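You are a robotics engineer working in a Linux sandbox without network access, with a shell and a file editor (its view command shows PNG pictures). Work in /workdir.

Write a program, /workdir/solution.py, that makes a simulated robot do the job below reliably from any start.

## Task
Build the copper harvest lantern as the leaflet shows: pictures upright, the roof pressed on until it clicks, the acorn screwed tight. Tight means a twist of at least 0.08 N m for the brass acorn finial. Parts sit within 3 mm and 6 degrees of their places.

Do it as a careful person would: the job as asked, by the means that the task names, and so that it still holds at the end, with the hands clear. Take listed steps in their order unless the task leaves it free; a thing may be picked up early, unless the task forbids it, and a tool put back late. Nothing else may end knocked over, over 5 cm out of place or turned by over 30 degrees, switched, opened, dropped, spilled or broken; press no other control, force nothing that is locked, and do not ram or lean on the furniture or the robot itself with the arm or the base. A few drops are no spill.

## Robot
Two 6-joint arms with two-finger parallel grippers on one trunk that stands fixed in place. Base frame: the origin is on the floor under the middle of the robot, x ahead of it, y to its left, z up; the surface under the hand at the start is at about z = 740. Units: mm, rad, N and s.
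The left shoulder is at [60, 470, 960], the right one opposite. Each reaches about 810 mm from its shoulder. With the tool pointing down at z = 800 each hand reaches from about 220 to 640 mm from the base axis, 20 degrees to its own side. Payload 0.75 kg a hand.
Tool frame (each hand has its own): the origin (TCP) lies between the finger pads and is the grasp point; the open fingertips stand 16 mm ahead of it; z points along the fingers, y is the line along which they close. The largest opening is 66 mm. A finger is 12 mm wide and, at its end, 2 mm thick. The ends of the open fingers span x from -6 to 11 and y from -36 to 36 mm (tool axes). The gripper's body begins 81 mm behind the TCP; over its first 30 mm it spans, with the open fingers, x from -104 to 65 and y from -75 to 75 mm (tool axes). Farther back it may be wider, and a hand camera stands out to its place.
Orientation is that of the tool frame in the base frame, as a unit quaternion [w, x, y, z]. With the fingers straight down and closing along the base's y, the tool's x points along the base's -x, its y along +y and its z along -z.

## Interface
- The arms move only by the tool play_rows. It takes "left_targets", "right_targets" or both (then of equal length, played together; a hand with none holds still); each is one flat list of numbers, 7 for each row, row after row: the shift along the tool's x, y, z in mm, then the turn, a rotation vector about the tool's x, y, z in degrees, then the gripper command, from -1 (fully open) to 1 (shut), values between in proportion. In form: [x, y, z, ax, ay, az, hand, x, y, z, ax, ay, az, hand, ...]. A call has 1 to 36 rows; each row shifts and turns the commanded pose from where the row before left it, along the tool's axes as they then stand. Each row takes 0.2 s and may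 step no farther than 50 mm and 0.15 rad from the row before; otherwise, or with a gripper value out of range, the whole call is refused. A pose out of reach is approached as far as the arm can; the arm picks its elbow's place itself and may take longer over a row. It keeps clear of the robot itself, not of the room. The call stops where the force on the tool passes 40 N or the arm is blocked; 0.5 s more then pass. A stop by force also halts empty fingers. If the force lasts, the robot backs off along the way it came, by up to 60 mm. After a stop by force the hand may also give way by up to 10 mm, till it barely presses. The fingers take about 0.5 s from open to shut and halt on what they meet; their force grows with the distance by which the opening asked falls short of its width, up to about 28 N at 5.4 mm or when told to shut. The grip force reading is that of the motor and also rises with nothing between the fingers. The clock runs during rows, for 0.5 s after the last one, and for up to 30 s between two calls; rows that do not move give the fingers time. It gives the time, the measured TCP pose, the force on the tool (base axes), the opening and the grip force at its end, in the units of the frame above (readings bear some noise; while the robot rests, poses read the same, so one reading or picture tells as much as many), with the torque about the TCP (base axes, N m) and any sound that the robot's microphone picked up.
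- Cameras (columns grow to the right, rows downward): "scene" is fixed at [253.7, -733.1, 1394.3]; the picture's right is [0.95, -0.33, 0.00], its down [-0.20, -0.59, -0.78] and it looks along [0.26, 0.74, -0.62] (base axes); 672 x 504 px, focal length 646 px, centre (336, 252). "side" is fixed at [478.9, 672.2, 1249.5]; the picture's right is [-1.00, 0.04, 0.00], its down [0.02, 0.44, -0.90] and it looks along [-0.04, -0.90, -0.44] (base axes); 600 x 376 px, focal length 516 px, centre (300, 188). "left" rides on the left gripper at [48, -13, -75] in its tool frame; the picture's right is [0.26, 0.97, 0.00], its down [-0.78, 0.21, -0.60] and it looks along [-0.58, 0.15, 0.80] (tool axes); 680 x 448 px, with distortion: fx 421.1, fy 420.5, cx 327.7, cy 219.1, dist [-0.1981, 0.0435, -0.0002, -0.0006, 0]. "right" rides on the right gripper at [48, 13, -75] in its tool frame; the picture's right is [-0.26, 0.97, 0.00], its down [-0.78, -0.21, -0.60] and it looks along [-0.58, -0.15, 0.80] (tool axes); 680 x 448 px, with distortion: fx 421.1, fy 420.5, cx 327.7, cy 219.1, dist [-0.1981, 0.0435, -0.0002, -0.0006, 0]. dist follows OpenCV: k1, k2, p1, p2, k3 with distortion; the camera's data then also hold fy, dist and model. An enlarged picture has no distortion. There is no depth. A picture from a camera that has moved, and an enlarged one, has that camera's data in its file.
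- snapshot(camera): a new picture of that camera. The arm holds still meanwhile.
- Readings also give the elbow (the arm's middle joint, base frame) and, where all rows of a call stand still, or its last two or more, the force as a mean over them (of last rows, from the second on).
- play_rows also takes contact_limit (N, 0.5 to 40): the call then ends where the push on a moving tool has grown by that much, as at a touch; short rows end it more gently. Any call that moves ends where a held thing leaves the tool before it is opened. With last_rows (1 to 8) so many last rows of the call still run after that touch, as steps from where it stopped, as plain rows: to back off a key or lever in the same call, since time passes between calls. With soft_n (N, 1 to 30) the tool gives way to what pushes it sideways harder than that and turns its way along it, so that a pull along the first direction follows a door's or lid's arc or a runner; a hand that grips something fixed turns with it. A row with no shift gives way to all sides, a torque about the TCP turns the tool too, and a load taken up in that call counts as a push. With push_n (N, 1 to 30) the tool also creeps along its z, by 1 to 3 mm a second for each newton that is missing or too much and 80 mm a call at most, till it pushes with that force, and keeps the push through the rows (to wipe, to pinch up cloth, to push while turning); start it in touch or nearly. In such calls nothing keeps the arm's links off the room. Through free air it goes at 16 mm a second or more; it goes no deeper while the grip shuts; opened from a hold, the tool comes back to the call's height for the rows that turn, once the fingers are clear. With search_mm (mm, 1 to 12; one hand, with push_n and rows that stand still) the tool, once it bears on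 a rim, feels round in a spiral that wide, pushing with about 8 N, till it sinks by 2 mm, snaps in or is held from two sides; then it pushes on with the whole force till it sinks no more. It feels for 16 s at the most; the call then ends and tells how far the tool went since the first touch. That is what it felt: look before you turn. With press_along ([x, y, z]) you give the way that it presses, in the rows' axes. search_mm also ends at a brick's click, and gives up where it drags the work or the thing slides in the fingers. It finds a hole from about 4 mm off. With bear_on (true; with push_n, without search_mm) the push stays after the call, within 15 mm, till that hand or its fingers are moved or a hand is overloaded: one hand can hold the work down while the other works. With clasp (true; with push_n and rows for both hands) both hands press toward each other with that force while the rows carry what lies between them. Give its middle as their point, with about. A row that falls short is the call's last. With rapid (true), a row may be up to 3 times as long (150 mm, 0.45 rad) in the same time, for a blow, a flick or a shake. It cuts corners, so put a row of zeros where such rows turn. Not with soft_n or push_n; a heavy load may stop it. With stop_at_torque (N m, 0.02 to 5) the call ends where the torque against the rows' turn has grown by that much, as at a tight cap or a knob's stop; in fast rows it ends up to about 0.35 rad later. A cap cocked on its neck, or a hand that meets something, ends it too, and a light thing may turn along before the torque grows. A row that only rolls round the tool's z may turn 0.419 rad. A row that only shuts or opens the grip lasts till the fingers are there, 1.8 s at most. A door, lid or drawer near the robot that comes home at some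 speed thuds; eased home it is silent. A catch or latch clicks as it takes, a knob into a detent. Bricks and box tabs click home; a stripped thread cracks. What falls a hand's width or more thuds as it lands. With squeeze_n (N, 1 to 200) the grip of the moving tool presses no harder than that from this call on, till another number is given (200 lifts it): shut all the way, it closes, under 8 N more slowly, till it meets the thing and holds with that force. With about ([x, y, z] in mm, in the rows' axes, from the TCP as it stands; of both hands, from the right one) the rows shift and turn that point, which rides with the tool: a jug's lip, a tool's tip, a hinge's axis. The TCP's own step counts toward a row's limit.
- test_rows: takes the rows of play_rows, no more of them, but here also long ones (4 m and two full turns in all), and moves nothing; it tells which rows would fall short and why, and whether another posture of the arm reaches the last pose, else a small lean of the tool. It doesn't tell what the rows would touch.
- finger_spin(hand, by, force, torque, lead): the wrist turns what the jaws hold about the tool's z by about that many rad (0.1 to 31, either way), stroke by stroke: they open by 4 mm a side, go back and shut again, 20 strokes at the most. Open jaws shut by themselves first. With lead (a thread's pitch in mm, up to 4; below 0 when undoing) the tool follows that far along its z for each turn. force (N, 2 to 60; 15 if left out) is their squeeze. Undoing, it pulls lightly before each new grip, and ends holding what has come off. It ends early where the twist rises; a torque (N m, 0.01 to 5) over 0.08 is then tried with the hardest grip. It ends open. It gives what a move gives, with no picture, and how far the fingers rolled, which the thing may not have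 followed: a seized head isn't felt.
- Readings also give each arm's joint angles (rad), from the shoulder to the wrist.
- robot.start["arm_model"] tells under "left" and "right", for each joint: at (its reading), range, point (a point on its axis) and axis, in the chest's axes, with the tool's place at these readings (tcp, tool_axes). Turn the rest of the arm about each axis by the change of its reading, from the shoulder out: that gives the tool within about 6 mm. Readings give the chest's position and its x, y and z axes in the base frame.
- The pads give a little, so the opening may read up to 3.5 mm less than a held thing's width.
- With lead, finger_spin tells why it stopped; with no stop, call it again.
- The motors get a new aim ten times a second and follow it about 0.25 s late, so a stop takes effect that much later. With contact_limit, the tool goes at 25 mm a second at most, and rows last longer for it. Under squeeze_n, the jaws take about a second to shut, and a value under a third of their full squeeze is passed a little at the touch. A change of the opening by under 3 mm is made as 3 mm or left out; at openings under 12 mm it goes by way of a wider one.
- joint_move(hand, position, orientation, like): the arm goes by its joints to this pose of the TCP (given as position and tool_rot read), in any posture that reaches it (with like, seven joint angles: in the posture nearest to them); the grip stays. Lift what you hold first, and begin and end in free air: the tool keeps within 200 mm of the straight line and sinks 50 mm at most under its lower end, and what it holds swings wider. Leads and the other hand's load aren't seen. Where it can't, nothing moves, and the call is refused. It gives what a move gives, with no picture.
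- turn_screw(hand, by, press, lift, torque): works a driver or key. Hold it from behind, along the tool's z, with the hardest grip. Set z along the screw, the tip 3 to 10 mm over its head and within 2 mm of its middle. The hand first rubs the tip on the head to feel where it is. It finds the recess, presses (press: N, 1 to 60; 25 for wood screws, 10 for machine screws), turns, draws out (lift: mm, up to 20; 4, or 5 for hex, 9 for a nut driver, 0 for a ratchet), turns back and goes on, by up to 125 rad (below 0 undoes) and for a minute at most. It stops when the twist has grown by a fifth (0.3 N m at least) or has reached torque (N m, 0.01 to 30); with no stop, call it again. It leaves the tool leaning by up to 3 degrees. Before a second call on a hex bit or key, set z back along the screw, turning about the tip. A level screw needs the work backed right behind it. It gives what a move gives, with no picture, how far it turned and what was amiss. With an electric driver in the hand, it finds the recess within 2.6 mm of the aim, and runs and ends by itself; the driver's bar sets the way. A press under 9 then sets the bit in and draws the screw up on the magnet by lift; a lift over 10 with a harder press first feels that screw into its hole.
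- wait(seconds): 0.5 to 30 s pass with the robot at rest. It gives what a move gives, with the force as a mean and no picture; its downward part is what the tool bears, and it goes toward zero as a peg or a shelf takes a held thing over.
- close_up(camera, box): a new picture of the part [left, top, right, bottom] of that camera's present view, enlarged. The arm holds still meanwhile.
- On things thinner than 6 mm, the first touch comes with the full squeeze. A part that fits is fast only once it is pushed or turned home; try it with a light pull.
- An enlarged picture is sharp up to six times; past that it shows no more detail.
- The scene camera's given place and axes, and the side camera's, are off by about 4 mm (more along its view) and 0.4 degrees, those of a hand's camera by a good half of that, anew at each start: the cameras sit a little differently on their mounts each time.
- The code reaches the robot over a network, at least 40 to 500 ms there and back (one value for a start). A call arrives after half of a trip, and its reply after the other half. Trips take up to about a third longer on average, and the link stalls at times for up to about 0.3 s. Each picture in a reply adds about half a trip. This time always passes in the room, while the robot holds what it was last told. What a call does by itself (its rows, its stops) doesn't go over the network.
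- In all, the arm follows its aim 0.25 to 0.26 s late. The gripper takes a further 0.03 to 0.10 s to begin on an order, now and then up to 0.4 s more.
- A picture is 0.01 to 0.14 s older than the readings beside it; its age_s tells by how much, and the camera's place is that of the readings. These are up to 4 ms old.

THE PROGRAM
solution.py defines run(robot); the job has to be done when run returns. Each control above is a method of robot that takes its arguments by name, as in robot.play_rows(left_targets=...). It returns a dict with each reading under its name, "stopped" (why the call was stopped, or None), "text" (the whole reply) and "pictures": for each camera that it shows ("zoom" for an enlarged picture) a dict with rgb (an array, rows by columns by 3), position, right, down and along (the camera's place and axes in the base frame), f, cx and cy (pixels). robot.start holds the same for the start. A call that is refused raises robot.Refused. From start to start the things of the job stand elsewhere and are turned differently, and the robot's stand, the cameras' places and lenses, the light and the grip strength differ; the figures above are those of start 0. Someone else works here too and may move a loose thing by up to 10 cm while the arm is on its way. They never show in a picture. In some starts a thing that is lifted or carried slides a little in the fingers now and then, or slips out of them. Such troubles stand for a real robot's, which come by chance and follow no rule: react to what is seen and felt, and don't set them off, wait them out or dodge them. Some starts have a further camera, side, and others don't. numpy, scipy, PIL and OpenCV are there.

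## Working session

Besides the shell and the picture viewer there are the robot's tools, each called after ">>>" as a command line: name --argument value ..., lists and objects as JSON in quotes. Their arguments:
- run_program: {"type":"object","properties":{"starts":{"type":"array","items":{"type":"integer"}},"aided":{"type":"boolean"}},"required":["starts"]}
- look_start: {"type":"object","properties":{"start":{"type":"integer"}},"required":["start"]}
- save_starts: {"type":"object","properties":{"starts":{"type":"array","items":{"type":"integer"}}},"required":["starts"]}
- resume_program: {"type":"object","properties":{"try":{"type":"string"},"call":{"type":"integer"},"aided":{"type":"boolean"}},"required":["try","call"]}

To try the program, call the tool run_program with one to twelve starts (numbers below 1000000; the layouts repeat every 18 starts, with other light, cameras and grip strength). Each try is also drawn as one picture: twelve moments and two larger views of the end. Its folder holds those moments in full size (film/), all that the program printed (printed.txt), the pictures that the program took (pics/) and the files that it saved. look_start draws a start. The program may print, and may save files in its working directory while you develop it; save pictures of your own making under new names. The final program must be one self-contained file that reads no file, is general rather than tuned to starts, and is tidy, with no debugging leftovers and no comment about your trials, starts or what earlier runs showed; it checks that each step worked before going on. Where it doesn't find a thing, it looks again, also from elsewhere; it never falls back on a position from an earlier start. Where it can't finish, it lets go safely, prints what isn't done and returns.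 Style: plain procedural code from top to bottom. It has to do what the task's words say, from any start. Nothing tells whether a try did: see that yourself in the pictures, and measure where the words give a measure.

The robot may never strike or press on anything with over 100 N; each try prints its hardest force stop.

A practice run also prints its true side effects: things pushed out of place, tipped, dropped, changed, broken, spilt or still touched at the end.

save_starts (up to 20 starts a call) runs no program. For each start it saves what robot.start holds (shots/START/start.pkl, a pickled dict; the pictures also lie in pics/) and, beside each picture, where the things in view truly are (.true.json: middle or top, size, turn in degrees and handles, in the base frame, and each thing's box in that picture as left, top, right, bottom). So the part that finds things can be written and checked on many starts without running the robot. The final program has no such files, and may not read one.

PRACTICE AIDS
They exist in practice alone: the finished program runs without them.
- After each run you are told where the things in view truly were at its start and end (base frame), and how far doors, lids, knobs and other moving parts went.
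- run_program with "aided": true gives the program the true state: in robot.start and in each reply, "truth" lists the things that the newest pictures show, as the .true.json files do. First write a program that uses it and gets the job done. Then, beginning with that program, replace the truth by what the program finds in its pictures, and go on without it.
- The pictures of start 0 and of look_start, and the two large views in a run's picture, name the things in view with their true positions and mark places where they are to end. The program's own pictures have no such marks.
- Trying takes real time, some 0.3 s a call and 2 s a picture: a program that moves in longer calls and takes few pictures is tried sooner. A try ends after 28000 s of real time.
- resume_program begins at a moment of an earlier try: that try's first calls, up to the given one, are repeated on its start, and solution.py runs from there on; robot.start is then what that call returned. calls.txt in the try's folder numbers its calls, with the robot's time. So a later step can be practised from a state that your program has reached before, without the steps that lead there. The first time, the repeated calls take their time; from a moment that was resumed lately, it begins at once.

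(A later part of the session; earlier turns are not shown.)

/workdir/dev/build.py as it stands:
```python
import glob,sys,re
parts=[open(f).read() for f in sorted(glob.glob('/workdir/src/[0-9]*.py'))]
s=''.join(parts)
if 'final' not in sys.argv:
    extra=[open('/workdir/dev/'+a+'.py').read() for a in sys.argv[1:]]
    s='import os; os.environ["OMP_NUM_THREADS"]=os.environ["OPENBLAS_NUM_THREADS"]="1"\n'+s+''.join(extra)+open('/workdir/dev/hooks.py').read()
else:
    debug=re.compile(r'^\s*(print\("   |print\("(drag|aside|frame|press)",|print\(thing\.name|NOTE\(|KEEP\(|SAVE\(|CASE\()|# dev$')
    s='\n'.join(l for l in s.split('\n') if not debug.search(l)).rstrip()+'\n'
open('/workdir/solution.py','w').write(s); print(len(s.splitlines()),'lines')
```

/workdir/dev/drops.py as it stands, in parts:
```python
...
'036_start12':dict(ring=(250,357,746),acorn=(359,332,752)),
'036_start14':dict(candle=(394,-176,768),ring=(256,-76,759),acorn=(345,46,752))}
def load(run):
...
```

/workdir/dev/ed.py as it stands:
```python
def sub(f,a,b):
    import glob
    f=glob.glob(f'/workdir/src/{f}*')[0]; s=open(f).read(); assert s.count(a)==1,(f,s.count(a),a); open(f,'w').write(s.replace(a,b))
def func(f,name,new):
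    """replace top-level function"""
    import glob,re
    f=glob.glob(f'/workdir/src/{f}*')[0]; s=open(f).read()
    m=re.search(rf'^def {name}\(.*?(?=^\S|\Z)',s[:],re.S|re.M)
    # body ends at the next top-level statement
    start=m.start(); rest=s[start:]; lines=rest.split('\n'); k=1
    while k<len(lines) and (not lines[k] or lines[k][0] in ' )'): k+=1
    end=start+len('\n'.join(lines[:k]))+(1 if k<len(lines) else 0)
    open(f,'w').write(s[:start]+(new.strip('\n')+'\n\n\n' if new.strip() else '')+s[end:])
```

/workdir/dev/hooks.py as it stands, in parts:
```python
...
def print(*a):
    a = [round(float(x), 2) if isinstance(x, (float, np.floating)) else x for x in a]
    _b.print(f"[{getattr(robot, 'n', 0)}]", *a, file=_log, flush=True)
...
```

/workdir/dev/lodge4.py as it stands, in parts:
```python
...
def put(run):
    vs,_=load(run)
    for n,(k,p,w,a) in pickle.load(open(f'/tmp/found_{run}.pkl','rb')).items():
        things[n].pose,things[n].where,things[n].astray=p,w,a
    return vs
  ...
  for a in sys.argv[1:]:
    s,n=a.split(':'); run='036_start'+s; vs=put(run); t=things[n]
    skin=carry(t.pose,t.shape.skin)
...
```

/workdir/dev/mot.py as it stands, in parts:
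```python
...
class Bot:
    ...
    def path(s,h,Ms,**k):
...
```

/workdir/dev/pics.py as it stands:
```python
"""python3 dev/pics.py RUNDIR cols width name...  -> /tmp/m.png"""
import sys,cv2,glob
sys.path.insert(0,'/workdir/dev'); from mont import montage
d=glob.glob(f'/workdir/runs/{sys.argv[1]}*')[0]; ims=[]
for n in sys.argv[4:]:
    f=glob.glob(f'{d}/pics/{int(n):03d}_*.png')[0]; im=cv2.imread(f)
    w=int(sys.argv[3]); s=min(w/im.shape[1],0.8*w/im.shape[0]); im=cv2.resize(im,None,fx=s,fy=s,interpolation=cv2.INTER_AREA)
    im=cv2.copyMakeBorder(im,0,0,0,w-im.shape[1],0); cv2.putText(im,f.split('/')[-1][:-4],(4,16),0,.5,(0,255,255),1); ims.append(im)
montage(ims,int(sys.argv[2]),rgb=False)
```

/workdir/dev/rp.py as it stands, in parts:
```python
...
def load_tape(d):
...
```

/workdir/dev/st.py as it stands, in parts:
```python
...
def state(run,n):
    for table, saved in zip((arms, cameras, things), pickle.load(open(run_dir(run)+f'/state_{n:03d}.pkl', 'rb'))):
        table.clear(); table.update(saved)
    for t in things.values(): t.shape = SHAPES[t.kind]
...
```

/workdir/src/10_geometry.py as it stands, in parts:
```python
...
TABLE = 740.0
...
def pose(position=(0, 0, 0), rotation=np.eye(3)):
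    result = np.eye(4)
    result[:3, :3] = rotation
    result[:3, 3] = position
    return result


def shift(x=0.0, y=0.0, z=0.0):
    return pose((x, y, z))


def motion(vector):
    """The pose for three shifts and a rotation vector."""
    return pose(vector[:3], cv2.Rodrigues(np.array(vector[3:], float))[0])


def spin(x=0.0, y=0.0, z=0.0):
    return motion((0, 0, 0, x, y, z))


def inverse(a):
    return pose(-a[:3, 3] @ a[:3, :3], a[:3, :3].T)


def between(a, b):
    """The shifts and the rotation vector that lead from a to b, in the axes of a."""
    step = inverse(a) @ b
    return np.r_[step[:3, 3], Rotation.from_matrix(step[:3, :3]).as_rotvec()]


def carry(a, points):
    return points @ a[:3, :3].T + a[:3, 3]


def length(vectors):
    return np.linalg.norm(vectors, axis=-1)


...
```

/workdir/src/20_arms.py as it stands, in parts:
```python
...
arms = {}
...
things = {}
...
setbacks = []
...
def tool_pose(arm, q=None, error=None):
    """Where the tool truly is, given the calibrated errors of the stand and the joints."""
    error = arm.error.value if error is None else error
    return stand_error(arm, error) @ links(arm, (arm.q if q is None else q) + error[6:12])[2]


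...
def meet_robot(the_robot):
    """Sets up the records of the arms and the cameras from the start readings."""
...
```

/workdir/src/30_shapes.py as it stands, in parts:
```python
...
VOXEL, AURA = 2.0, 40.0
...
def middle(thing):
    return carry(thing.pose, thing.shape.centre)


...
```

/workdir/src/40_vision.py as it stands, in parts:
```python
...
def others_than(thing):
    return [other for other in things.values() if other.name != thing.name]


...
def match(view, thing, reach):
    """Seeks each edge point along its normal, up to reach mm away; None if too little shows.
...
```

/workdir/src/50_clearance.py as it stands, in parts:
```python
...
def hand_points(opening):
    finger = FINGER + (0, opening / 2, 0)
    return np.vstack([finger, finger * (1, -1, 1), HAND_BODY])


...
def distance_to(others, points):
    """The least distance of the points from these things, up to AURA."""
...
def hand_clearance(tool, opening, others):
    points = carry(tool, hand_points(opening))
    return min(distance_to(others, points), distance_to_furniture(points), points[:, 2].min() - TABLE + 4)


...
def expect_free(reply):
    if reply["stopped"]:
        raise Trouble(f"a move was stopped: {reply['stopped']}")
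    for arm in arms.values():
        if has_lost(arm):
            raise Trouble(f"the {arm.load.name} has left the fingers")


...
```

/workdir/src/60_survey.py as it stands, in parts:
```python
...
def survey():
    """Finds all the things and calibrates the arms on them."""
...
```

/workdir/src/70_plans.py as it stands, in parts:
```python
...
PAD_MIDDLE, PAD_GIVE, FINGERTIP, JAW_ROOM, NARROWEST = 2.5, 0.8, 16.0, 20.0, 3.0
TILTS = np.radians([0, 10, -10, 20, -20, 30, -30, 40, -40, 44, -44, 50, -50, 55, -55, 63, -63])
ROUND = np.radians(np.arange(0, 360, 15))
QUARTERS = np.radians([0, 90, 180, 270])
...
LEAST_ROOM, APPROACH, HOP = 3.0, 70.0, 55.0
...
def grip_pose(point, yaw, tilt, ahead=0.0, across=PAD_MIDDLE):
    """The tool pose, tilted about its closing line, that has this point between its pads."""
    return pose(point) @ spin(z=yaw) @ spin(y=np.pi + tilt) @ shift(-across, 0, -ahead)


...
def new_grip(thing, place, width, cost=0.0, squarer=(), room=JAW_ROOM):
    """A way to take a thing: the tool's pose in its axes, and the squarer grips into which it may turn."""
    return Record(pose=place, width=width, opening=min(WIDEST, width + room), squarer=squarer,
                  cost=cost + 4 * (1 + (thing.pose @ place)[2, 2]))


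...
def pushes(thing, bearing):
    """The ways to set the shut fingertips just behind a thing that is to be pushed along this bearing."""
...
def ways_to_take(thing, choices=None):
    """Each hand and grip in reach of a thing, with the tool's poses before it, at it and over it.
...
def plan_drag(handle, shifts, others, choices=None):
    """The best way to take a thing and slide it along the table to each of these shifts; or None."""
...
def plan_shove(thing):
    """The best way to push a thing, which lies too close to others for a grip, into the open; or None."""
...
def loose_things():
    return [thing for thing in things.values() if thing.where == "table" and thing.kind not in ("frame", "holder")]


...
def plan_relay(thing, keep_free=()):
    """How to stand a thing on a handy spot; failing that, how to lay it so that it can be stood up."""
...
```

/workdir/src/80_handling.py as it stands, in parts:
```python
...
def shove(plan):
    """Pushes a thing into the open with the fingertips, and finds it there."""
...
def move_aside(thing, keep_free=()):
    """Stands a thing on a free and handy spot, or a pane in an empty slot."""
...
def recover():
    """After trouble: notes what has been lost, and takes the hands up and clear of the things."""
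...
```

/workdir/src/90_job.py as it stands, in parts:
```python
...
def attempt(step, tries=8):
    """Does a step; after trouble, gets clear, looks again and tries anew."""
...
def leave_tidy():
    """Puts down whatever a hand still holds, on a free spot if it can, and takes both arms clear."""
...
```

```bash
cd /workdir; for s in 0 2 3 4 5 6 7 10 11; do echo "== $s"; grep -E "DROP|Trouble|Giving|CRASH|find again" runs/037_start$s/log.txt | grep -v -E "find again frame|staged" | sed 's/; the commanded.*//; s/a move was stopped: //; s/ frame \[.*//' | cut -c1-100 | head -10; done; sed -n '/^\[\([5-9][0-9]\|1[0-7][0-9]\)\]/p' runs/037_start14/log.txt | grep -E "Trouble|DROP|over|lower|took|load|find" | cut -c1-150 | head -32
```

```text
== 0
[84] DROP candle [ 296.67 -177.14  858.89]
[125]    find again candle 0.81 [ 309.14 -164.5   759.99] table
[294] DROP ring [317.31 -11.86 902.35]
[336]    find again ring 0.87 [272.01 125.75 739.92] table
[760] DROP acorn [302.86 -45.41 970.19]
[801]    find again acorn 0.37 [ 733.21 -231.61  781.65] askew
[829]    find again acorn 0.35 [ 726.92 -244.14  790.96] askew
[857]    find again acorn 0.4 [ 185.17 -294.5   754.29] table
[887]    find again acorn 0.3 [ 724.24 -260.76  795.43] askew
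[887] Trouble: the acorn is not to be found.
== 2
[114] DROP candle [330.67 173.55 885.51]
[155]    find again candle 0.85 [330.67 173.93 739.95] table
[227] DROP ring [ 344.17 -135.31  961.95]
[268]    find again ring 0.89 [ 272.35 -123.33  740.02] table
[268] Trouble: no hand can move the ring.
[729] Trouble: stopped in row 6 (right hand): the held thing left the tool
[765]    find again acorn 0.85 [ 565.41 -287.27  740.43] table
== 3
[84] DROP candle [ 336.02 -115.32 1005.14]
[126]    find again candle 0.89 [ 333.53 -161.73  759.97] table
[252] DROP ring [ 374.89 -124.35  855.59]
[294]    find again ring 0.95 [ 375.95 -123.92  739.95] table
[653] Trouble: stopped in row 4 (right hand): the held thing left the tool
[691]    find again acorn 0.8 [524.99 -35.65 740.65] askew
[712] Trouble: stopped in row 9 (right hand): the held thing left the tool
[749]    find again acorn 0.89 [ 471.34 -109.39  740.03] table
== 4
[163] DROP ring [352.38 159.87 832.35]
[204]    find again ring 0.96 [353.92 156.69 739.96] table
[682] Trouble: stopped in row 7 (right hand): the held thing left the tool
[719]    find again acorn 0.7 [365.81 -82.38 749.95] askew
== 5
[524] Trouble: the acorn is not where it was.
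[558]    find again acorn 0.94 [625.13  37.9  754.29] table
[566] Trouble: the left hand cannot reach that far.
[662] DROP acorn [384.47 113.55 945.8 ]
[703]    find again acorn 0.92 [397.07 215.94 741.91] askew
== 6
[115] Trouble: stopped in row 7 (right hand): the held thing left the tool
[153]    find again candle 0.92 [ 580.46 -181.99  759.97] table
[237] DROP candle [ 360.52 -239.55 1007.37]
[279]    find again candle 0.84 [ 350.67 -343.61  760.01] table
[394] DROP ring [292.37 -21.33 890.76]
[852] DROP acorn [ 357.32 -112.26  963.54]
[895]    find again acorn 0.86 [ 354.54 -114.08  747.53] askew
== 7
[79] DROP candle [481.18 279.26 971.08]
[121]    find again candle 0.78 [482.57 279.5  739.47] askew
== 10
[228] DROP ring [384.6  97.2 879.5]
[269]    find again ring 0.96 [384.25  97.31 739.95] table
== 11
[82] DROP candle [417.39 172.5  873.47]
[123]    find again candle 0.89 [401.55 185.56 760.02] table
[282] DROP ring [409.36  76.46 877.75]
[323]    find again ring 0.96 [409.95  76.17 739.96] table
[776] DROP acorn [286.85 -16.73 970.22]
[818]    find again acorn 0.91 [315.11  83.03 754.37] table
[51]    took 13.8 [-0.57 -0.5  -0.26  0.16  0.07 -0.17] 
[82]    took 38.4 [ 1.07  0.37  1.36  0.22  0.26 -0.07] 
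[89]    load [ 0.01 -0.18 -3.6   0.74  0.18  0.08] 0.73 scene 0.58 right 0.76 left 0.55 side 0.86 0.67 1.32 | 0.75 0.96
[98]    load [-0.04 -0.06  0.76 -0.45  0.12  0.02] 0.73 scene 0.67 right 0.61 left 0.65 side 0.80 0.77 1.00
[98]    over [ 0.37 -0.04  0.56 -0.46  0.06 -0.01]
[99]    lower -1.9 [ 1.67 -0.23  4.73 -0.09 -0.59 -0.19] [-3.   5.2  1.9] []
[110]    load [-1.4   1.07 -0.22  0.14  0.21 -0.01] 0.61 scene 0.67 right 0.28 left 0.62 side 0.71 0.70 1.11
[110]    over [ 1.39 -0.49  1.25 -0.2  -0.27 -0.02]
[120]    load [ 1.46 -1.06  0.19 -0.53 -0.51  0.02] 0.71 scene 0.71 right 0.66 left 0.57 side 0.79 0.74 1.07
[120]    over [ 1.37 -1.42  0.61 -0.51 -0.55 -0.06]
[131]    load [ 0.55 -0.46 -1.33 -0.1  -0.38 -0.08] 0.74 scene 0.69 right 0.75 left 0.58 side 0.77 0.75 1.24 | 0.83 1.00
[131]    over [-0.39 -0.02 -0.7  -0.07 -0.15  0.02]
[132]    lower -1.9 [ 1.7  -1.76  3.71 -0.29 -0.44 -0.24] [-0.8  2.2  2.1] []
[143]    load [-0.9   0.46 -0.16  0.08  0.07  0.  ] 0.74 scene 0.64 right 0.71 left 0.62 side 0.77 0.75 1.22 | 0.82 0.96
[143]    over [-0.07 -0.24 -0.18 -0.1  -0.02  0.05]
[144]    lower -1.9 [ 0.55 -0.64  2.95 -0.11 -0.14 -0.09] [-0.5  2.6  1.4] []
[152]    load [ 0.45 -0.21 -0.32 -0.03  0.01  0.01] 0.7 scene 0.62 right 0.72 left 0.61 side 0.59 0.72 1.18 | 0.78 1.01
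[152]    over [ 0.25 -0.04  0.    0.02  0.1  -0.03]
[153]    lower -1.9 [ 0.95 -0.39  2.75 -0.02 -0.32 -0.38] [ 0.  -1.8  1.7] []
[164]    load [ 0.37 -0.21  0.36  0.05 -0.11 -0.13] 0.74 scene 0.68 right 0.73 left 0.58 side 0.77 0.78 1.15 | 0.79 1.04
[164]    over [ 0.01 -0.27  0.23 -0.15 -0.11 -0.17]
[165]    lower -1.9 [ 1.43 -1.02  3.25 -0.16 -0.43 -0.32] [-0.3 -1.9  1.7] []
[165] Trouble: the candle does not go in.
[176]    load [-0.45 -0.6  -1.61  0.11  0.33  0.04] 0.77 scene 0.70 right 0.82 left 0.72 side 0.71 0.74 1.12 | 0.78 1.02
```

```bash
cd /workdir; grep -h "lower -1.9" runs/03[2357]_start*/log.txt | sed 's/[][]/ /g' | awk '{printf "%.1f/%.1f ", $6, sqrt($4*$4+$5*$5)}' | fold -w 200; echo; grep -E "^\[(7[0-9]|8[0-9]|9[0-9]|2[0-2][0-9])\]" runs/037_start14/log.txt | cut -c1-150 | grep -v look; for x in 2:729 3:653 3:712 4:682 6:115; do echo == $x; grep -B6 -F "[${x#*:}] Trouble" runs/037_start${x%:*}/log.txt | grep -v look | cut -c1-120; done; ls runs/037_start14/fit_1*
```

```text
2.8/1.3 0.3/1.0 0.5/0.7 -0.5/0.5 0.6/0.8 5.7/3.1 1.0/1.1 0.9/0.9 0.7/0.7 -0.0/0.6 -0.6/0.2 1.0/0.6 3.9/1.3 4.4/1.3 3.8/1.0 0.9/0.4 1.5/1.0 2.9/1.0 0.8/0.5 0.4/0.3 0.4/0.5 3.2/1.8 -1.1/0.4 1.6/0.7 1.2/
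0.5 1.1/0.4 -0.6/0.7 1.0/0.6 0.7/0.1 2.6/0.8 0.7/1.2 0.5/0.6 1.2/0.1 0.9/0.3 0.7/0.3 0.7/0.4 0.8/0.9 0.6/0.8 1.1/0.8 0.8/0.6 4.7/1.7 3.7/2.4 3.0/0.8 2.8/1.0 3.2/1.8 -1.5/1.2 0.6/1.0 4.4/0.7 3.6/0.9 0.
7/1.5 0.8/0.8 3.0/1.0 0.5/0.9 0.8/1.2 -0.4/0.7 0.7/0.5 
[82]    took 38.4 [ 1.07  0.37  1.36  0.22  0.26 -0.07] 
[89]    base [ 0.03 -0.57  0.39 -0.02 -0.03  0.01] 0.89 
[89]    load [ 0.01 -0.18 -3.6   0.74  0.18  0.08] 0.73 scene 0.58 right 0.76 left 0.55 side 0.86 0.67 1.32 | 0.75 0.96
[98]    base [ 0.34 -0.01 -0.08 -0.01 -0.05  0.05] 0.87 0.87 1.00
[98]    load [-0.04 -0.06  0.76 -0.45  0.12  0.02] 0.73 scene 0.67 right 0.61 left 0.65 side 0.80 0.77 1.00
[98]    over [ 0.37 -0.04  0.56 -0.46  0.06 -0.01]
[99]    lower -1.9 [ 1.67 -0.23  4.73 -0.09 -0.59 -0.19] [-3.   5.2  1.9] []
[210]    took 38.7 [-0.09  0.23  0.49  0.05  0.03 -0.12] 
[217]    base [-0.27 -0.14  0.24  0.01  0.01 -0.01] 0.87 0.87 1.01
[217]    load [ 0.44 -0.48  0.25  0.02 -0.11  0.  ] 0.79 scene 0.43 right 0.75 left 0.75 side 0.76 0.79 0.99
[227]    base [ 0.29  0.14 -0.03 -0.04 -0.07  0.03] 0.85 0.85 0.99
[227]    load [ 0.09 -0.4  -0.71 -0.13 -0.16 -0.  ] 0.75 right 0.59 left 0.78 side 0.58 0.75 1.01
[227]    over [ 0.72  0.5  -0.81 -0.05 -0.29 -0.01]
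== 2:729
[704]    set down [ 2.81 -2.37  5.44 -0.32 -0.88  0.12]
[712] acorn right 0 3.38
[728]    took 25.8 [ 0.18  0.62  0.32 -0.2  -0.21  0.01] 
[729] Trouble: a move was stopped: stopped in row 6 (right hand): the held thing left the tool; the commanded pose is no
== 3:653
[634] STEP 10 screw the acorn on tight
[636]    table: frame 92 0.92 | holde 188 0.90 | acorn 73 0.92
[636] aside acorn right 10 10 [ 478.5  -124.72  754.3 ] 5.69
[651]    took 25.6 [-0.63 -0.35  1.58  0.08 -0.18 -0.08] 
[653] Trouble: a move was stopped: stopped in row 4 (right hand): the held thing left the tool; the commanded pose is no
== 3:712
[660]    table: frame 88 0.90 | holde 188 0.91
[691]    find again acorn 0.8 [524.99 -35.65 740.65] askew
[691] aside acorn right 30 30 [ 470. -110.  740.] 4.06
[709]    took 25.6 [-0.37 -0.02  1.07 -0.11  0.03 -0.08] 
[712] Trouble: a move was stopped: stopped in row 9 (right hand): the held thing left the tool; the commanded pose is no
== 4:682
[652]    set down [ 3.41  0.55  3.59  0.25 -0.73 -0.09]
[659] acorn right 0 5.29
[679]    took 25.8 [-0.28  0.86 -1.41  0.2   0.11 -0.13] 
[682] Trouble: a move was stopped: stopped in row 7 (right hand): the held thing left the tool; the commanded pose is no
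== 6:115
[97] STEP 1 set the candle in its socket
[99]    table: frame 220 0.96 | roof 258 0.94 | holde 125 0.90 | candl 95 0.87 | ring 169 0.97 | acorn 71 0.88
[99] candle right 10 2.55
[113]    took 38.6 [-0.11 -0.15  0.54  0.22 -0.16 -0.23] 
[115] Trouble: a move was stopped: stopped in row 7 (right hand): the held thing left the tool; the commanded pose is no
runs/037_start14/fit_1009.jpg
runs/037_start14/fit_1048.jpg
runs/037_start14/fit_1087.jpg
runs/037_start14/fit_110.jpg
runs/037_start14/fit_120.jpg
runs/037_start14/fit_131.jpg
runs/037_start14/fit_143.jpg
runs/037_start14/fit_152.jpg
runs/037_start14/fit_164.jpg
runs/037_start14/fit_176.jpg
```

```bash
cd /workdir; cat > /tmp/e.py <<'EOF'
import glob,re,collections
N=collections.Counter(); S=collections.defaultdict(list); L=collections.defaultdict(list)
for f in sorted(glob.glob('/workdir/runs/03[012357]_start*/log.txt')):
    kind=None; fresh=False; tag=f.split('/')[3].replace('_start',':')
    for l in open(f):
        m=re.match(r'\[\d+\] (aside )?(?:first |second )?(candle|ring|acorn|roof|wide|narrow)( pane)? (left|right) (\d+)',l)
        if m: kind=m.group(2); lab=('a' if m.group(1) else 's')+m.group(5)
        if re.match(r'\[\d+\] drag',l): kind=None
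        if ' took ' in l and kind: N[kind]+=1; fresh=True; n0=int(l[1:l.index(']')]); tz=l.split('[')[2].split()[2]
        m=re.search(r' load \[([^\]]*)\]',l)
        if m and kind:
            v=[float(x) for x in m.group(1).split()]
            if (v[0]**2+v[1]**2+v[2]**2)**.5>4.5: S[kind].append(f'{tag}{"" if fresh else "+"}({v[0]:.0f},{v[1]:.0f},{v[2]:.0f})')
            fresh=False
        if 'left the' in l and kind: L[kind].append(f'{tag}/{lab}/+{int(l[1:l.index("]")])-n0}')
for k in N: print(k,N[k],'\n  slid',*S[k],'\n  lost',*L[k])
EOF
python3 /tmp/e.py | fold -w 220
```

```text
acorn 145 
  slid 035:108(-3,-0,-6) 
  lost 032:48/s0/+2 033:54/a40/+1 033:56/a55/+1 035:108/a10/+1 035:108/a0/+1 035:108/a20/+1 037:2/s0/+1 037:3/a10/+2 037:3/a30/+3 037:4/s0/+3
candle 80 
  slid 032:45(-0,-1,-5) 
  lost 032:49/s0/+2 037:6/s10/+2
ring 57 
  slid 032:36(3,0,-9) 032:37(-0,1,-6) 033:57(1,-1,-5) 
  lost
wide 80 
  slid 032:36(1,0,-6) 032:37(-6,1,-5) 032:48(4,0,-3) 032:49(-1,1,-6) 033:56(-2,0,-12) 035:101(-8,-1,-10) 035:105(-2,-1,-6) 037:4(-1,0,-6) 
  lost
narrow 80 
  slid 032:36+(-1,-0,-4) 032:45(-7,1,-1) 033:52(-3,0,-7) 033:57+(-2,-1,-8) 033:63(-2,-1,-10) 035:101(-4,1,-9) 035:108(-1,0,-5) 037:10(-4,1,2) 037:2(-4,-1,-2) 037:3(-0,0,-5) 037:3(-1,-0,-8) 037:4(-1,-0,-9) 
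  lost
roof 47 
  slid 032:42(1,0,-5) 032:48(-1,0,-18) 033:51(-1,0,-5) 033:63(-7,1,-5) 035:114(-1,0,-7) 
  lost 037:14/s10/+3
```

```bash
cd /workdir; cat > dev/x_shove.py <<'EOF'


def stage_tight(thing):
    """dev: pushes a thing against the holder or the frame"""
    skin = carry(thing.pose, thing.shape.skin)
    plans = []
    for bearing in ROUND:
        ahead = spin(z=bearing)[:3, 0]
        way = next((w for w in range(10, 200, 3) if distance_to([things["holder"], things["frame"]], skin + w * ahead) <= 1), None)
        if way and all(distance_to([t for t in loose_things() if t is not thing], skin + w * ahead) > 10 for w in range(0, way, 10)):
            plan = plan_drag(thing, [(way + 3) * ahead], others_than(thing), list(pushes(thing, bearing)))
            if plan:
                plans.append((plan.cost + way / 30, plan))
    if plans:
        shove(min(plans, key=lambda p: p[0])[1])
        print("TIGHT", thing.name, distance_to(others_than(thing), carry(thing.pose, thing.shape.skin)))
    return bool(plans)


def run(the_robot):
    meet_robot(the_robot)
    survey()
    for name in ("acorn", "ring"):
        try:
            if stage_tight(things[name]):
                attempt(lambda: move_aside(things[name]))
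                print("FREED", name)
        except Trouble as trouble:
            print("Giving up", trouble)
            recover()
    leave_tidy()
EOF
python3 dev/build.py keep x_shove; (timeout 1500 python3 dev/sym.py "[18+18*(k%8)+k for k in range(18)]+[18+18*((k+3)%8)+k for k in range(18)]" noise > /tmp/s1.txt 2>&1 &)
```

```text
2560 lines
```

>>> run_program --starts '[1,2,5,6,10,11]'

```text
start 1: the program ran to its end; ended at 428 s after 167 calls; force stops 0; side effects: none; picture: runs/038_start1/film.png
truly, at the start (base frame, mm): copper lantern frame middle [458.0, 52.0, 804.0], turned -42.0 degrees; slim flameless candle middle [276.0, 93.0, 787.0], turned -42.0 degrees; red berry ring middle [551.0, 213.0, 746.0], turned 6.0 degrees; wide pumpkin pane middle [588.0, -102.0, 803.0], turned -81.0 degrees; wide pumpkin pane middle [513.0, -113.0, 803.0], turned -81.0 degrees; narrow leaf pane middle [550.0, -107.0, 803.0], turned -81.0 degrees; narrow leaf pane middle [475.0, -119.0, 803.0], turned -81.0 degrees; copper lantern roof middle [536.0, 405.0, 772.0], turned -162.0 degrees; brass acorn finial middle [579.0, 22.0, 752.0], turned 39.0 degrees
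truly, at the end (base frame, mm): copper lantern frame middle [457.0, 51.0, 804.0], turned -40.0 degrees; slim flameless candle middle [276.0, 93.0, 787.0], turned -42.0 degrees; red berry ring middle [562.0, 220.0, 746.0], turned 33.0 degrees; wide pumpkin pane middle [588.0, -102.0, 803.0], turned -81.0 degrees; wide pumpkin pane middle [513.0, -113.0, 803.0], turned -81.0 degrees; narrow leaf pane middle [550.0, -107.0, 803.0], turned -81.0 degrees; narrow leaf pane middle [475.0, -119.0, 803.0], turned -81.0 degrees; copper lantern roof middle [536.0, 405.0, 772.0], turned -162.0 degrees; brass acorn finial middle [579.0, 22.0, 752.0], turned 39.0 degrees

start 2: the program ran to its end; ended at 328 s after 123 calls; force stops 0; side effects: none; picture: runs/038_start2/film.png
truly, at the start (base frame, mm): copper lantern frame middle [476.0, 32.0, 804.0], turned 67.0 degrees; slim flameless candle middle [333.0, 217.0, 787.0], turned -83.0 degrees; red berry ring middle [333.0, -15.0, 746.0], turned -74.0 degrees; wide pumpkin pane middle [471.0, -141.0, 803.0], turned -97.0 degrees; wide pumpkin pane middle [396.0, -133.0, 803.0], turned -97.0 degrees; narrow leaf pane middle [433.0, -137.0, 803.0], turned -97.0 degrees; narrow leaf pane middle [358.0, -128.0, 803.0], turned -97.0 degrees; copper lantern roof middle [485.0, 267.0, 772.0], turned 151.0 degrees; brass acorn finial middle [574.0, -119.0, 752.0], turned 55.0 degrees; pane holder middle [417.0, -135.0, 752.0], turned -97.0 degrees
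truly, at the end (base frame, mm): copper lantern frame middle [476.0, 32.0, 804.0], turned 67.0 degrees; slim flameless candle middle [333.0, 217.0, 787.0], turned -83.0 degrees; red berry ring middle [530.0, -314.0, 746.0], turned -85.0 degrees; wide pumpkin pane middle [472.0, -142.0, 803.0], turned -96.0 degrees; wide pumpkin pane middle [396.0, -134.0, 803.0], turned -96.0 degrees; narrow leaf pane middle [434.0, -138.0, 803.0], turned -96.0 degrees; narrow leaf pane middle [358.0, -130.0, 803.0], turned -96.0 degrees; copper lantern roof middle [485.0, 267.0, 772.0], turned 151.0 degrees; brass acorn finial middle [574.0, -119.0, 752.0], turned 55.0 degrees

start 5: the program ran to its end; ended at 668 s after 251 calls; force stops 1, the hardest at 40 N; side effects: none; picture: runs/038_start5/film.png
truly, at the start (base frame, mm): copper lantern frame middle [407.0, 41.0, 804.0], turned -132.0 degrees; slim flameless candle middle [601.0, -100.0, 787.0], turned 83.0 degrees; red berry ring middle [374.0, 259.0, 746.0], turned -169.0 degrees; wide pumpkin pane middle [448.0, -189.0, 803.0], turned -115.0 degrees; wide pumpkin pane middle [379.0, -157.0, 803.0], turned -115.0 degrees; narrow leaf pane middle [413.0, -173.0, 803.0], turned -115.0 degrees; narrow leaf pane middle [344.0, -141.0, 803.0], turned -115.0 degrees; copper lantern roof middle [608.0, 277.0, 772.0], turned 67.0 degrees; brass acorn finial middle [576.0, 42.0, 752.0], turned -139.0 degrees; pane holder middle [398.0, -166.0, 752.0], turned -115.0 degrees
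truly, at the end (base frame, mm): copper lantern frame middle [465.0, -396.0, 804.0], turned 168.0 degrees; slim flameless candle middle [601.0, -100.0, 787.0], turned 83.0 degrees; red berry ring middle [374.0, 259.0, 746.0], turned -169.0 degrees; wide pumpkin pane middle [429.0, -214.0, 803.0], turned -113.0 degrees; wide pumpkin pane middle [357.0, -186.0, 803.0], turned -113.0 degrees; narrow leaf pane middle [394.0, -199.0, 803.0], turned -113.0 degrees; narrow leaf pane middle [324.0, -168.0, 803.0], turned -113.0 degrees; copper lantern roof middle [608.0, 277.0, 772.0], turned 67.0 degrees; brass acorn finial middle [327.0, 45.0, 758.0], turned -73.0 degrees

start 6: the program ran to its end; ended at 519 s after 194 calls; force stops 0; side effects: none; picture: runs/038_start6/film.png
truly, at the start (base frame, mm): copper lantern frame middle [501.0, 47.0, 804.0], turned -84.0 degrees; slim flameless candle middle [566.0, -207.0, 787.0], turned 51.0 degrees; red berry ring middle [495.0, 190.0, 746.0], turned -21.0 degrees; wide pumpkin pane middle [457.0, -183.0, 803.0], turned -77.0 degrees; wide pumpkin pane middle [383.0, -200.0, 803.0], turned -77.0 degrees; narrow leaf pane middle [420.0, -192.0, 803.0], turned -77.0 degrees; narrow leaf pane middle [346.0, -209.0, 803.0], turned -77.0 degrees; copper lantern roof middle [360.0, 67.0, 772.0], turned 82.0 degrees; brass acorn finial middle [430.0, -75.0, 752.0], turned -124.0 degrees; pane holder middle [403.0, -196.0, 752.0], turned -77.0 degrees
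truly, at the end (base frame, mm): copper lantern frame middle [501.0, 47.0, 804.0], turned -84.0 degrees; slim flameless candle middle [566.0, -207.0, 787.0], turned 51.0 degrees; red berry ring middle [499.0, 249.0, 746.0], turned 98.0 degrees; wide pumpkin pane middle [457.0, -183.0, 803.0], turned -77.0 degrees; wide pumpkin pane middle [383.0, -200.0, 803.0], turned -77.0 degrees; narrow leaf pane middle [420.0, -192.0, 803.0], turned -77.0 degrees; narrow leaf pane middle [346.0, -209.0, 803.0], turned -77.0 degrees; copper lantern roof middle [360.0, 67.0, 772.0], turned 82.0 degrees; brass acorn finial middle [616.0, -383.0, 752.0], turned 63.0 degrees

start 10: the program ran to its end; ended at 491 s after 201 calls; force stops 0; side effects: none; picture: runs/038_start10/film.png
truly, at the start (base frame, mm): copper lantern frame middle [550.0, -1.0, 804.0], turned -77.0 degrees; slim flameless candle middle [424.0, 32.0, 787.0], turned 144.0 degrees; red berry ring middle [435.0, 136.0, 746.0], turned -27.0 degrees; wide pumpkin pane middle [481.0, -189.0, 803.0], turned -75.0 degrees; wide pumpkin pane middle [407.0, -209.0, 803.0], turned -75.0 degrees; narrow leaf pane middle [444.0, -199.0, 803.0], turned -75.0 degrees; narrow leaf pane middle [371.0, -219.0, 803.0], turned -75.0 degrees; copper lantern roof middle [504.0, 331.0, 772.0], turned -144.0 degrees; brass acorn finial middle [358.0, -66.0, 752.0], turned -127.0 degrees; pane holder middle [428.0, -203.0, 752.0], turned -75.0 degrees
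truly, at the end (base frame, mm): copper lantern frame middle [550.0, -2.0, 804.0], turned -77.0 degrees; slim flameless candle middle [424.0, 32.0, 787.0], turned 144.0 degrees; red berry ring middle [354.0, 189.0, 746.0], turned -109.0 degrees; wide pumpkin pane middle [481.0, -189.0, 803.0], turned -75.0 degrees; wide pumpkin pane middle [407.0, -209.0, 803.0], turned -75.0 degrees; narrow leaf pane middle [444.0, -199.0, 803.0], turned -75.0 degrees; narrow leaf pane middle [371.0, -219.0, 803.0], turned -75.0 degrees; copper lantern roof middle [504.0, 331.0, 772.0], turned -144.0 degrees; brass acorn finial middle [327.0, -47.0, 752.0], turned 46.0 degrees

start 11: the program ran to its end; ended at 408 s after 165 calls; force stops 0; side effects: none; picture: runs/038_start11/film.png
truly, at the start (base frame, mm): copper lantern frame middle [417.0, 94.0, 804.0], turned -7.0 degrees; slim flameless candle middle [439.0, 196.0, 787.0], turned -61.0 degrees; red berry ring middle [552.0, 71.0, 746.0], turned 139.0 degrees; wide pumpkin pane middle [563.0, -113.0, 803.0], turned -93.0 degrees; wide pumpkin pane middle [487.0, -109.0, 803.0], turned -93.0 degrees; narrow leaf pane middle [525.0, -111.0, 803.0], turned -93.0 degrees; narrow leaf pane middle [449.0, -106.0, 803.0], turned -93.0 degrees; copper lantern roof middle [615.0, 299.0, 772.0], turned -79.0 degrees; brass acorn finial middle [306.0, 149.0, 752.0], turned 177.0 degrees; pane holder middle [508.0, -110.0, 752.0], turned -93.0 degrees
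truly, at the end (base frame, mm): copper lantern frame middle [417.0, 94.0, 804.0], turned -7.0 degrees; slim flameless candle middle [439.0, 196.0, 787.0], turned -61.0 degrees; red berry ring middle [552.0, 71.0, 746.0], turned 139.0 degrees; wide pumpkin pane middle [563.0, -113.0, 803.0], turned -93.0 degrees; wide pumpkin pane middle [487.0, -109.0, 803.0], turned -93.0 degrees; narrow leaf pane middle [525.0, -111.0, 803.0], turned -93.0 degrees; narrow leaf pane middle [449.0, -106.0, 803.0], turned -93.0 degrees; copper lantern roof middle [615.0, 299.0, 772.0], turned -79.0 degrees; brass acorn finial middle [416.0, 338.0, 752.0], turned -173.0 degrees
```

```bash
cd /workdir; cut -c1-150 runs/038_start5/log.txt | sed 's/; the commanded.*//'; for s in 1 2 6 10 11; do echo == $s; grep -E "shove|TIGHT|FREED|Trouble|Giving|aside|find again" runs/038_start$s/log.txt | cut -c1-110; done; cut -c1-200 /tmp/s1.txt
```

```text
[33]    shove acorn left 44 [-34.64 -20.     0.  ] 8.89
[37]    look acorn [-0.11 -0.17  0.09  0.17 -0.01  0.02] 0.81 0.69 3 0.69 1.03
[43]    look acorn [-0.15  0.13  0.15  0.37 -0.01  0.05] 0.83 0.68 3 0.69 0.99
[53]    table: roof 210 0.85 | holde 232 0.91 | frame 167 0.93 | candl 105 0.82 | ring 188 0.96
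[83]    find again acorn 0.95 [578.69  41.82 754.32] table
[83] TIGHT acorn 24.0
[85]    table: roof 300 0.96 | holde 232 0.91 | frame 206 0.95 | candl 160 0.80 | ring 188 0.97 | acorn 79 0.84
[85] Trouble: no hand can move the acorn.
[90]    table: roof 300 0.96 | holde 232 0.91 | frame 207 0.94 | candl 160 0.82 | ring 184 0.97 | acorn 79 0.85
[90] Trouble: no hand can move the acorn.
[95]    table: roof 300 0.96 | holde 232 0.91 | frame 207 0.94 | candl 160 0.82 | ring 188 0.97 | acorn 79 0.85
[95] Trouble: no hand can move the acorn.
[100]    table: roof 300 0.97 | holde 232 0.91 | frame 207 0.95 | candl 160 0.81 | ring 186 0.97 | acorn 79 0.84
[100] Trouble: no hand can move the acorn.
[105]    table: roof 300 0.97 | holde 233 0.91 | frame 206 0.95 | candl 160 0.81 | ring 187 0.97 | acorn 79 0.87
[105] aside acorn right 50 50 [362.02 112.02 754.3 ] 40.43
[105] Trouble: the right arm finds no clear way.
[110]    table: roof 300 0.96 | holde 232 0.91 | frame 206 0.95 | candl 160 0.84 | ring 186 0.97 | acorn 79 0.85
[110] aside acorn right 44 44 [ 568.5  -334.72  754.3 ] 39.64
[115]    look acorn [-0.04 -0.39  0.25 -1.42  0.   -0.17] 0.84 0.77 3 0.76 1.03
[126]    look acorn [-0.01  0.02 -0.    0.03  0.    0.  ] 0.85 0.78 3 0.78 1.06
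[127] Trouble: a move was stopped: stopped in row 6 (right hand): the force on the tool passed its limit at 40 N (the readings are from after the stop
[140]    table: roof 228 0.95 | holde 233 0.83 | frame 156 0.27 | candl 160 0.76 | ring 94 0.93 | acorn 45 0.77
[171]    find again frame 0.9 [ 459.63 -398.29  740.01] table
[171] aside acorn right 50 47 [ 590. -260.  740.] 22.11
[177]    look acorn [ 0.02  0.76  1.17  2.1  -0.01  0.25] 0.86 0.8 3 0.78 0.99
[184]    look acorn [ 0.05  0.22  0.01  1.15 -0.02  0.14] 0.79 0.76 2 0.76 1.02
[184] Trouble: the right hand cannot reach that far.
[189]    table: roof 251 0.90 | holde 242 0.16 | frame 191 0.91 | candl 87 0.83 | ring 146 0.96 | acorn 72 0.77
[220]    find again holder 0.76 [ 373.39 -194.05  739.93] table
[220] aside acorn right 55 44 [320.  40. 740.] 38.84
[225]    look acorn [ 0.17 -0.07 -0.46 -0.89 -0.02 -0.11] 0.84 0.82 3 0.83 0.89
[229]    look acorn [-0.25 -0.05  0.46  0.77 -0.01  0.09] 0.81 0.77 2 0.73 1.13 | 0.77 1.01
[232]    took 26.5 [ 1.6  -0.67  0.69 -0.17  0.16 -0.07] [28.7 26.5]
[234]    anew 42 [320.  40. 740.] 3.94
[237]    load [-0.88  1.74 -1.62 -0.1   0.92  0.1 ] 0.62 right 0.69 side 0.50 0.50 1.35 | 0.60 1.30 | 0.68 1.05
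[240]    set down [ 1.82 -1.43  1.71 -0.12 -0.46  0.05]
[249]    look acorn [ 0.26 -3.48  0.22 -0.    0.   -7.34] 0.89 0.86 3 0.36 5.90 | 0.86 0.91
[249] FREED acorn
[251] cpu 58
== 1
[33]    shove ring left 10 [-102.19  -59.      0.  ] 3.99
[83]    find again ring 0.84 [460.62 150.81 739.95] table
[83] TIGHT ring -2.0
[85]    shove ring left 30 [54.  0.  0.] 4.95
[132]    find again ring 0.96 [507.12 146.25 739.83] table
[132] aside ring left 10 10 [560. 220. 740.] 11.46
[166] FREED ring
== 2
[32]    shove ring left 10 [ -0. -40.   0.] 3.86
[83]    find again ring 0.95 [331.2  -53.3  739.99] table
[83] TIGHT ring 2.0
[85] aside ring right 10 10 [ 530. -320.  740.] 12.17
[122] FREED ring
== 6
[33]    shove acorn right 30 [24.5  42.44  0.  ] 4.66
[81]    find again acorn 0.91 [460.14 -32.69 754.41] table
[81] TIGHT acorn 12.81
[83] aside acorn right 30 30 [ 628.5  -394.72  754.3 ] 29.79
[115] FREED acorn
[115]    shove ring left 0 [ 14.24 -53.13   0.  ] 3.84
[161]    find again ring 0.8 [509.7  139.61 739.88] table
[161] TIGHT ring 0.0
[163] aside ring left 20 20 [500. 250. 740.] 11.62
[193] FREED ring
== 10
[32]    shove acorn right 10 [ 21.22 -79.21   0.  ] 3.97
[81]    find again acorn 0.76 [ 369.42 -124.35  754.36] table
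[81] TIGHT acorn 2.0
[83] aside acorn right 20 20 [328.5  -64.72 754.3 ] 26.27
[113] FREED acorn
[113]    shove ring left 20 [ 60.1 -60.1   0. ] 4.67
[165]    find again ring 0.83 [480.31  76.55 739.96] table
[165] TIGHT ring 0.0
[167] aside ring left 30 30 [350. 190. 740.] 12.35
[200] FREED ring
== 11
[32]    shove acorn left 30 [ 38.64 -10.35   0.  ] 4.29
[83]    find again acorn 0.94 [335.47 150.95 754.52] table
[83] TIGHT acorn 12.0
[85]    shove acorn left 30 [ 0. 44.  0.] 4.57
[133]    find again acorn 0.9 [343.46 175.34 754.56] table
[133] aside acorn left 20 20 [418.5  354.72 754.3 ] 9.12
[164] FREED acorn
18 0 ok   39s [279. -10.] aside 3 
37 1 ok   55s [290. -22.] aside 3  Trouble: no hand can move the candle.
56 2 ok   100s [281. -35.] aside 6 
75 3 ok   77s [284. -25.] aside 5 
94 4 ok   56s [278. -47.] aside 4 
113 5 ok   59s [265. -14.] aside 3 
132 6 ok   46s [262. -37.] aside 4 
151 7 ok   48s [293. -27.] aside 3 
26 8 ok   36s [287.  -6.] aside 3 
```

View /workdir/runs/038_start5/film.png

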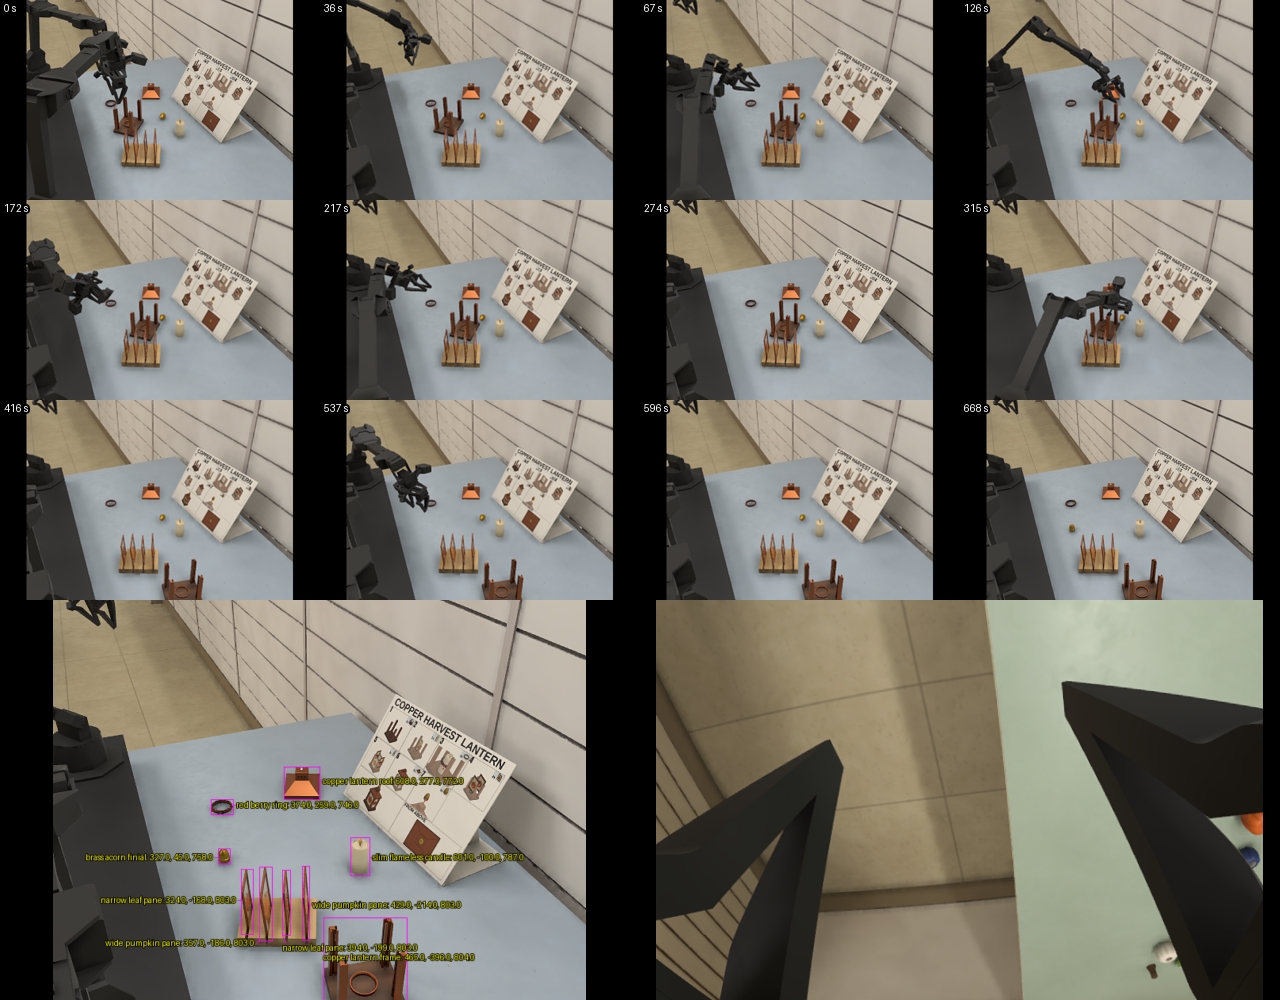

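```bash
cd /workdir; cat > /tmp/a.py <<'EOF'
import sys; sys.path.insert(0,'/workdir/dev')
from lodge4 import *
run='/workdir/runs/038_start5'; tape=load_tape(run)
state(run,126); a=arms['right']; t=things['acorn']
def who(tool,op):
    P=hand_points(op); W=carry(tool,P); out=[]
    for o in others_than(t):
        d=np.array([distance_to([o],p[None]) for p in W]); k=d.argmin()
        if d[k]<12: out.append((o.name,round(float(d[k]),1),P[k].round().tolist()))
    return out
T=tool_pose(a); print(T[:3,3],who(T,46))
for s in (8,16,24,32): print(s,who(T@shift(z=s),46))
for n in range(127,134):
    r=tape[n][2]; print(n,tape[n][0],r.get('right_position'),r.get('right_contact_force'),r.get('right_gripper_width'))
EOF
python3 /tmp/a.py; python3 dev/pics.py 038_start5 3 440 $(ls runs/038_start5/pics/*.png | sed 's/.*\///; s/_.*//' | awk '$1+0>=0' | sed -n '66,71p')
```

```text
[564.63  31.13 811.39] [('frame', -4.0, [0.0, 5.0, -75.0])]
8 [('frame', -2.5, [10.0, 5.0, -75.0])]
16 [('frame', -2.5, [20.0, 5.0, -75.0])]
24 [('frame', -2.0, [20.0, 5.0, -75.0])]
32 [('frame', -4.0, [0.0, 5.0, -105.0])]
127 play_rows [580.7, 40.9, 818.5] [11.5, 8.9, -0.1] 47.0
128 wait [580.6, 40.7, 818.5] [10.4, 8.1, 0.1] 47.0
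129 play_rows [580.6, 40.7, 818.5] [10.1, 7.6, -0.3] 47.0
130 play_rows [572.2, 31.0, 814.6] [-7.9, -6.6, 4.4] 47.0
131 play_rows [563.3, 20.6, 811.3] [-9.7, -10.2, 4.6] 47.0
132 play_rows [556.4, 10.7, 807.0] [9.2, 9.4, 2.6] 47.0
133 play_rows [547.0, -1.5, 800.2] [4.1, 4.5, 1.2] 47.0
```

```bash
cd /workdir; pkill -f sym.py; python3 - <<'EOF'
import sys; sys.path.insert(0,'dev')
from ed import *
func('70','way_room','''
def way_room(tools, opening, others):
    """The least clearance of the hand on the straight ways through these poses.

    After repeated setbacks the fingertips may brush what lies low on the table.
    """
    least, leeway = AURA, min(4, 2 * len(setbacks[1:]))
    for a, b in zip(tools, tools[1:]):
        step = between(a, b)
        for t in np.linspace(0, 1, int(length(step[:3]) / 14) + 2):
            tool = a @ motion(step * t)
            room = hand_clearance(tool, opening, others)
            if room < LEAST_ROOM <= room + leeway:
                points = carry(tool, hand_points(opening))
                room = min(LEAST_ROOM, distance_to(others, points[points[:, 2] > TABLE + 30]) + 1)
            least = min(least, room)
            if least < LEAST_ROOM:
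                return least
    return least
''')
func('70','pushes','''
def pushes(thing, bearing):
    """The ways to set the shut fingertips just behind a thing that is to be pushed along this bearing."""
    turn, skin = spin(z=-bearing), carry(thing.pose, thing.shape.skin)
    bottom, top = skin[:, 2].min(), skin[:, 2].max()
    heights = [bottom + 6] if thing.kind == "ring" else [bottom + 9, min(bottom + 30, top - 8)]
    for height, yaw, tilt in product(heights, bearing + QUARTERS, TILTS):
        tool = grip_pose(np.r_[middle(thing)[:2], height], yaw, tilt, FINGERTIP)
        hand = carry(tool, hand_points(NARROWEST))
        gaps = carry(turn, hand[hand[:, 2] < top + 4])[:, None] - carry(turn, skin)
        back = gaps[length(gaps[..., 1:]) < 5, 0].max(initial=0) + 4
        place = inverse(thing.pose) @ pose(-back * turn[0, :3]) @ tool
        yield new_grip(thing, place, NARROWEST, back / 10 + (height - bottom) / 15, room=0.0)
''')
EOF
cat > /tmp/a.py <<'EOF'
import sys; sys.path.insert(0,'/workdir/dev')
from lodge4 import *
def P(a): return a and f'{a.arm.name} {tilt(a.take)} cost {a.cost:.1f}'
for a in '2:acorn 4:candle 1:ring 5:candle 11:ring 14:ring 0:ring 0:candle 1:candle 8:ring'.split():
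    s,n=a.split(':'); put('036_start'+s); t=things[n]
    for k in (0,2,3):
        setbacks[:]=[1]*k; t0=time.time(); r=plan_relay(t); t1=time.time(); b=None if r else plan_shove(t)
        print(a,k,f'relay {t1-t0:.0f}s',P(r),f'| shove {time.time()-t1:.0f}s',P(b),b and b.shifts[0].round(),flush=True)
        if r or b: break
EOF
(timeout 3000 python3 dev/sym.py "[18+18*(k%8)+k for k in range(18)]+[18+18*((k+3)%8)+k for k in range(18)]+[28]" noise > /tmp/s1.txt 2>&1 &) ; python3 /tmp/a.py
```

```text
2:acorn 0 relay 2s None | shove 17s right 10 cost 6.9 [21. 12.  0.]
4:candle 0 relay 1s None | shove 11s None None
4:candle 2 relay 0s None | shove 11s None None
4:candle 3 relay 1s None | shove 11s None None
1:ring 0 relay 0s None | shove 0s None None
1:ring 2 relay 1s None | shove 0s None None
1:ring 3 relay 0s None | shove 0s None None
5:candle 0 relay 1s None | shove 18s None None
5:candle 2 relay 1s None | shove 17s None None
5:candle 3 relay 1s None | shove 18s None None
11:ring 0 relay 2s None | shove 3s None None
11:ring 2 relay 2s right 13 cost 11.7 | shove 0s None None
14:ring 0 relay 2s None | shove 5s None None
14:ring 2 relay 2s None | shove 4s None None
14:ring 3 relay 2s None | shove 5s None None
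0:ring 0 relay 4s right 27 cost 7.0 | shove 0s None None
0:candle 0 relay 1s right 30 cost 4.3 | shove 0s None None
1:candle 0 relay 1s right 30 cost 3.2 | shove 0s None None
8:ring 0 relay 9s left 28 cost 5.3 | shove 0s None None
```

```bash
cd /workdir; cat > /tmp/a.py <<'EOF'
import sys; sys.path.insert(0,'/workdir/dev')
from lodge4 import *
put('036_start14'); t=things['ring']; setbacks[:]=[1]*3
print({o.name:middle(o).round() for o in things.values() if o.where!='holder'})
ways=list(ways_to_take(t)); R=[]
for w in ways:
    r=way_room([w.near,w.take,shift(z=20)@w.take,w.above],w.grip.opening,others_than(t))
    if r>=3: R.append(w); print(w.arm.name,tilt(w.take),tilt(w.grip.pose),round(w.cost,1),r)
print(len(ways),len(R))
EOF
python3 /tmp/a.py; cut -c1-200 /tmp/s1.txt
```

```text
{'frame': array([290., -31., 804.]), 'roof': array([508.,  97., 773.]), 'holder': array([ 505., -205.,  752.]), 'candle': array([ 407., -178.,  776.]), 'ring': array([250., -72., 760.]), 'acorn': array([339.,  49., 752.])}
right 31 20 9.1 3.0
431 1
18 0 ok   59s [279. -10.] aside 3 
37 1 ok   78s [290. -22.] aside 4 
```

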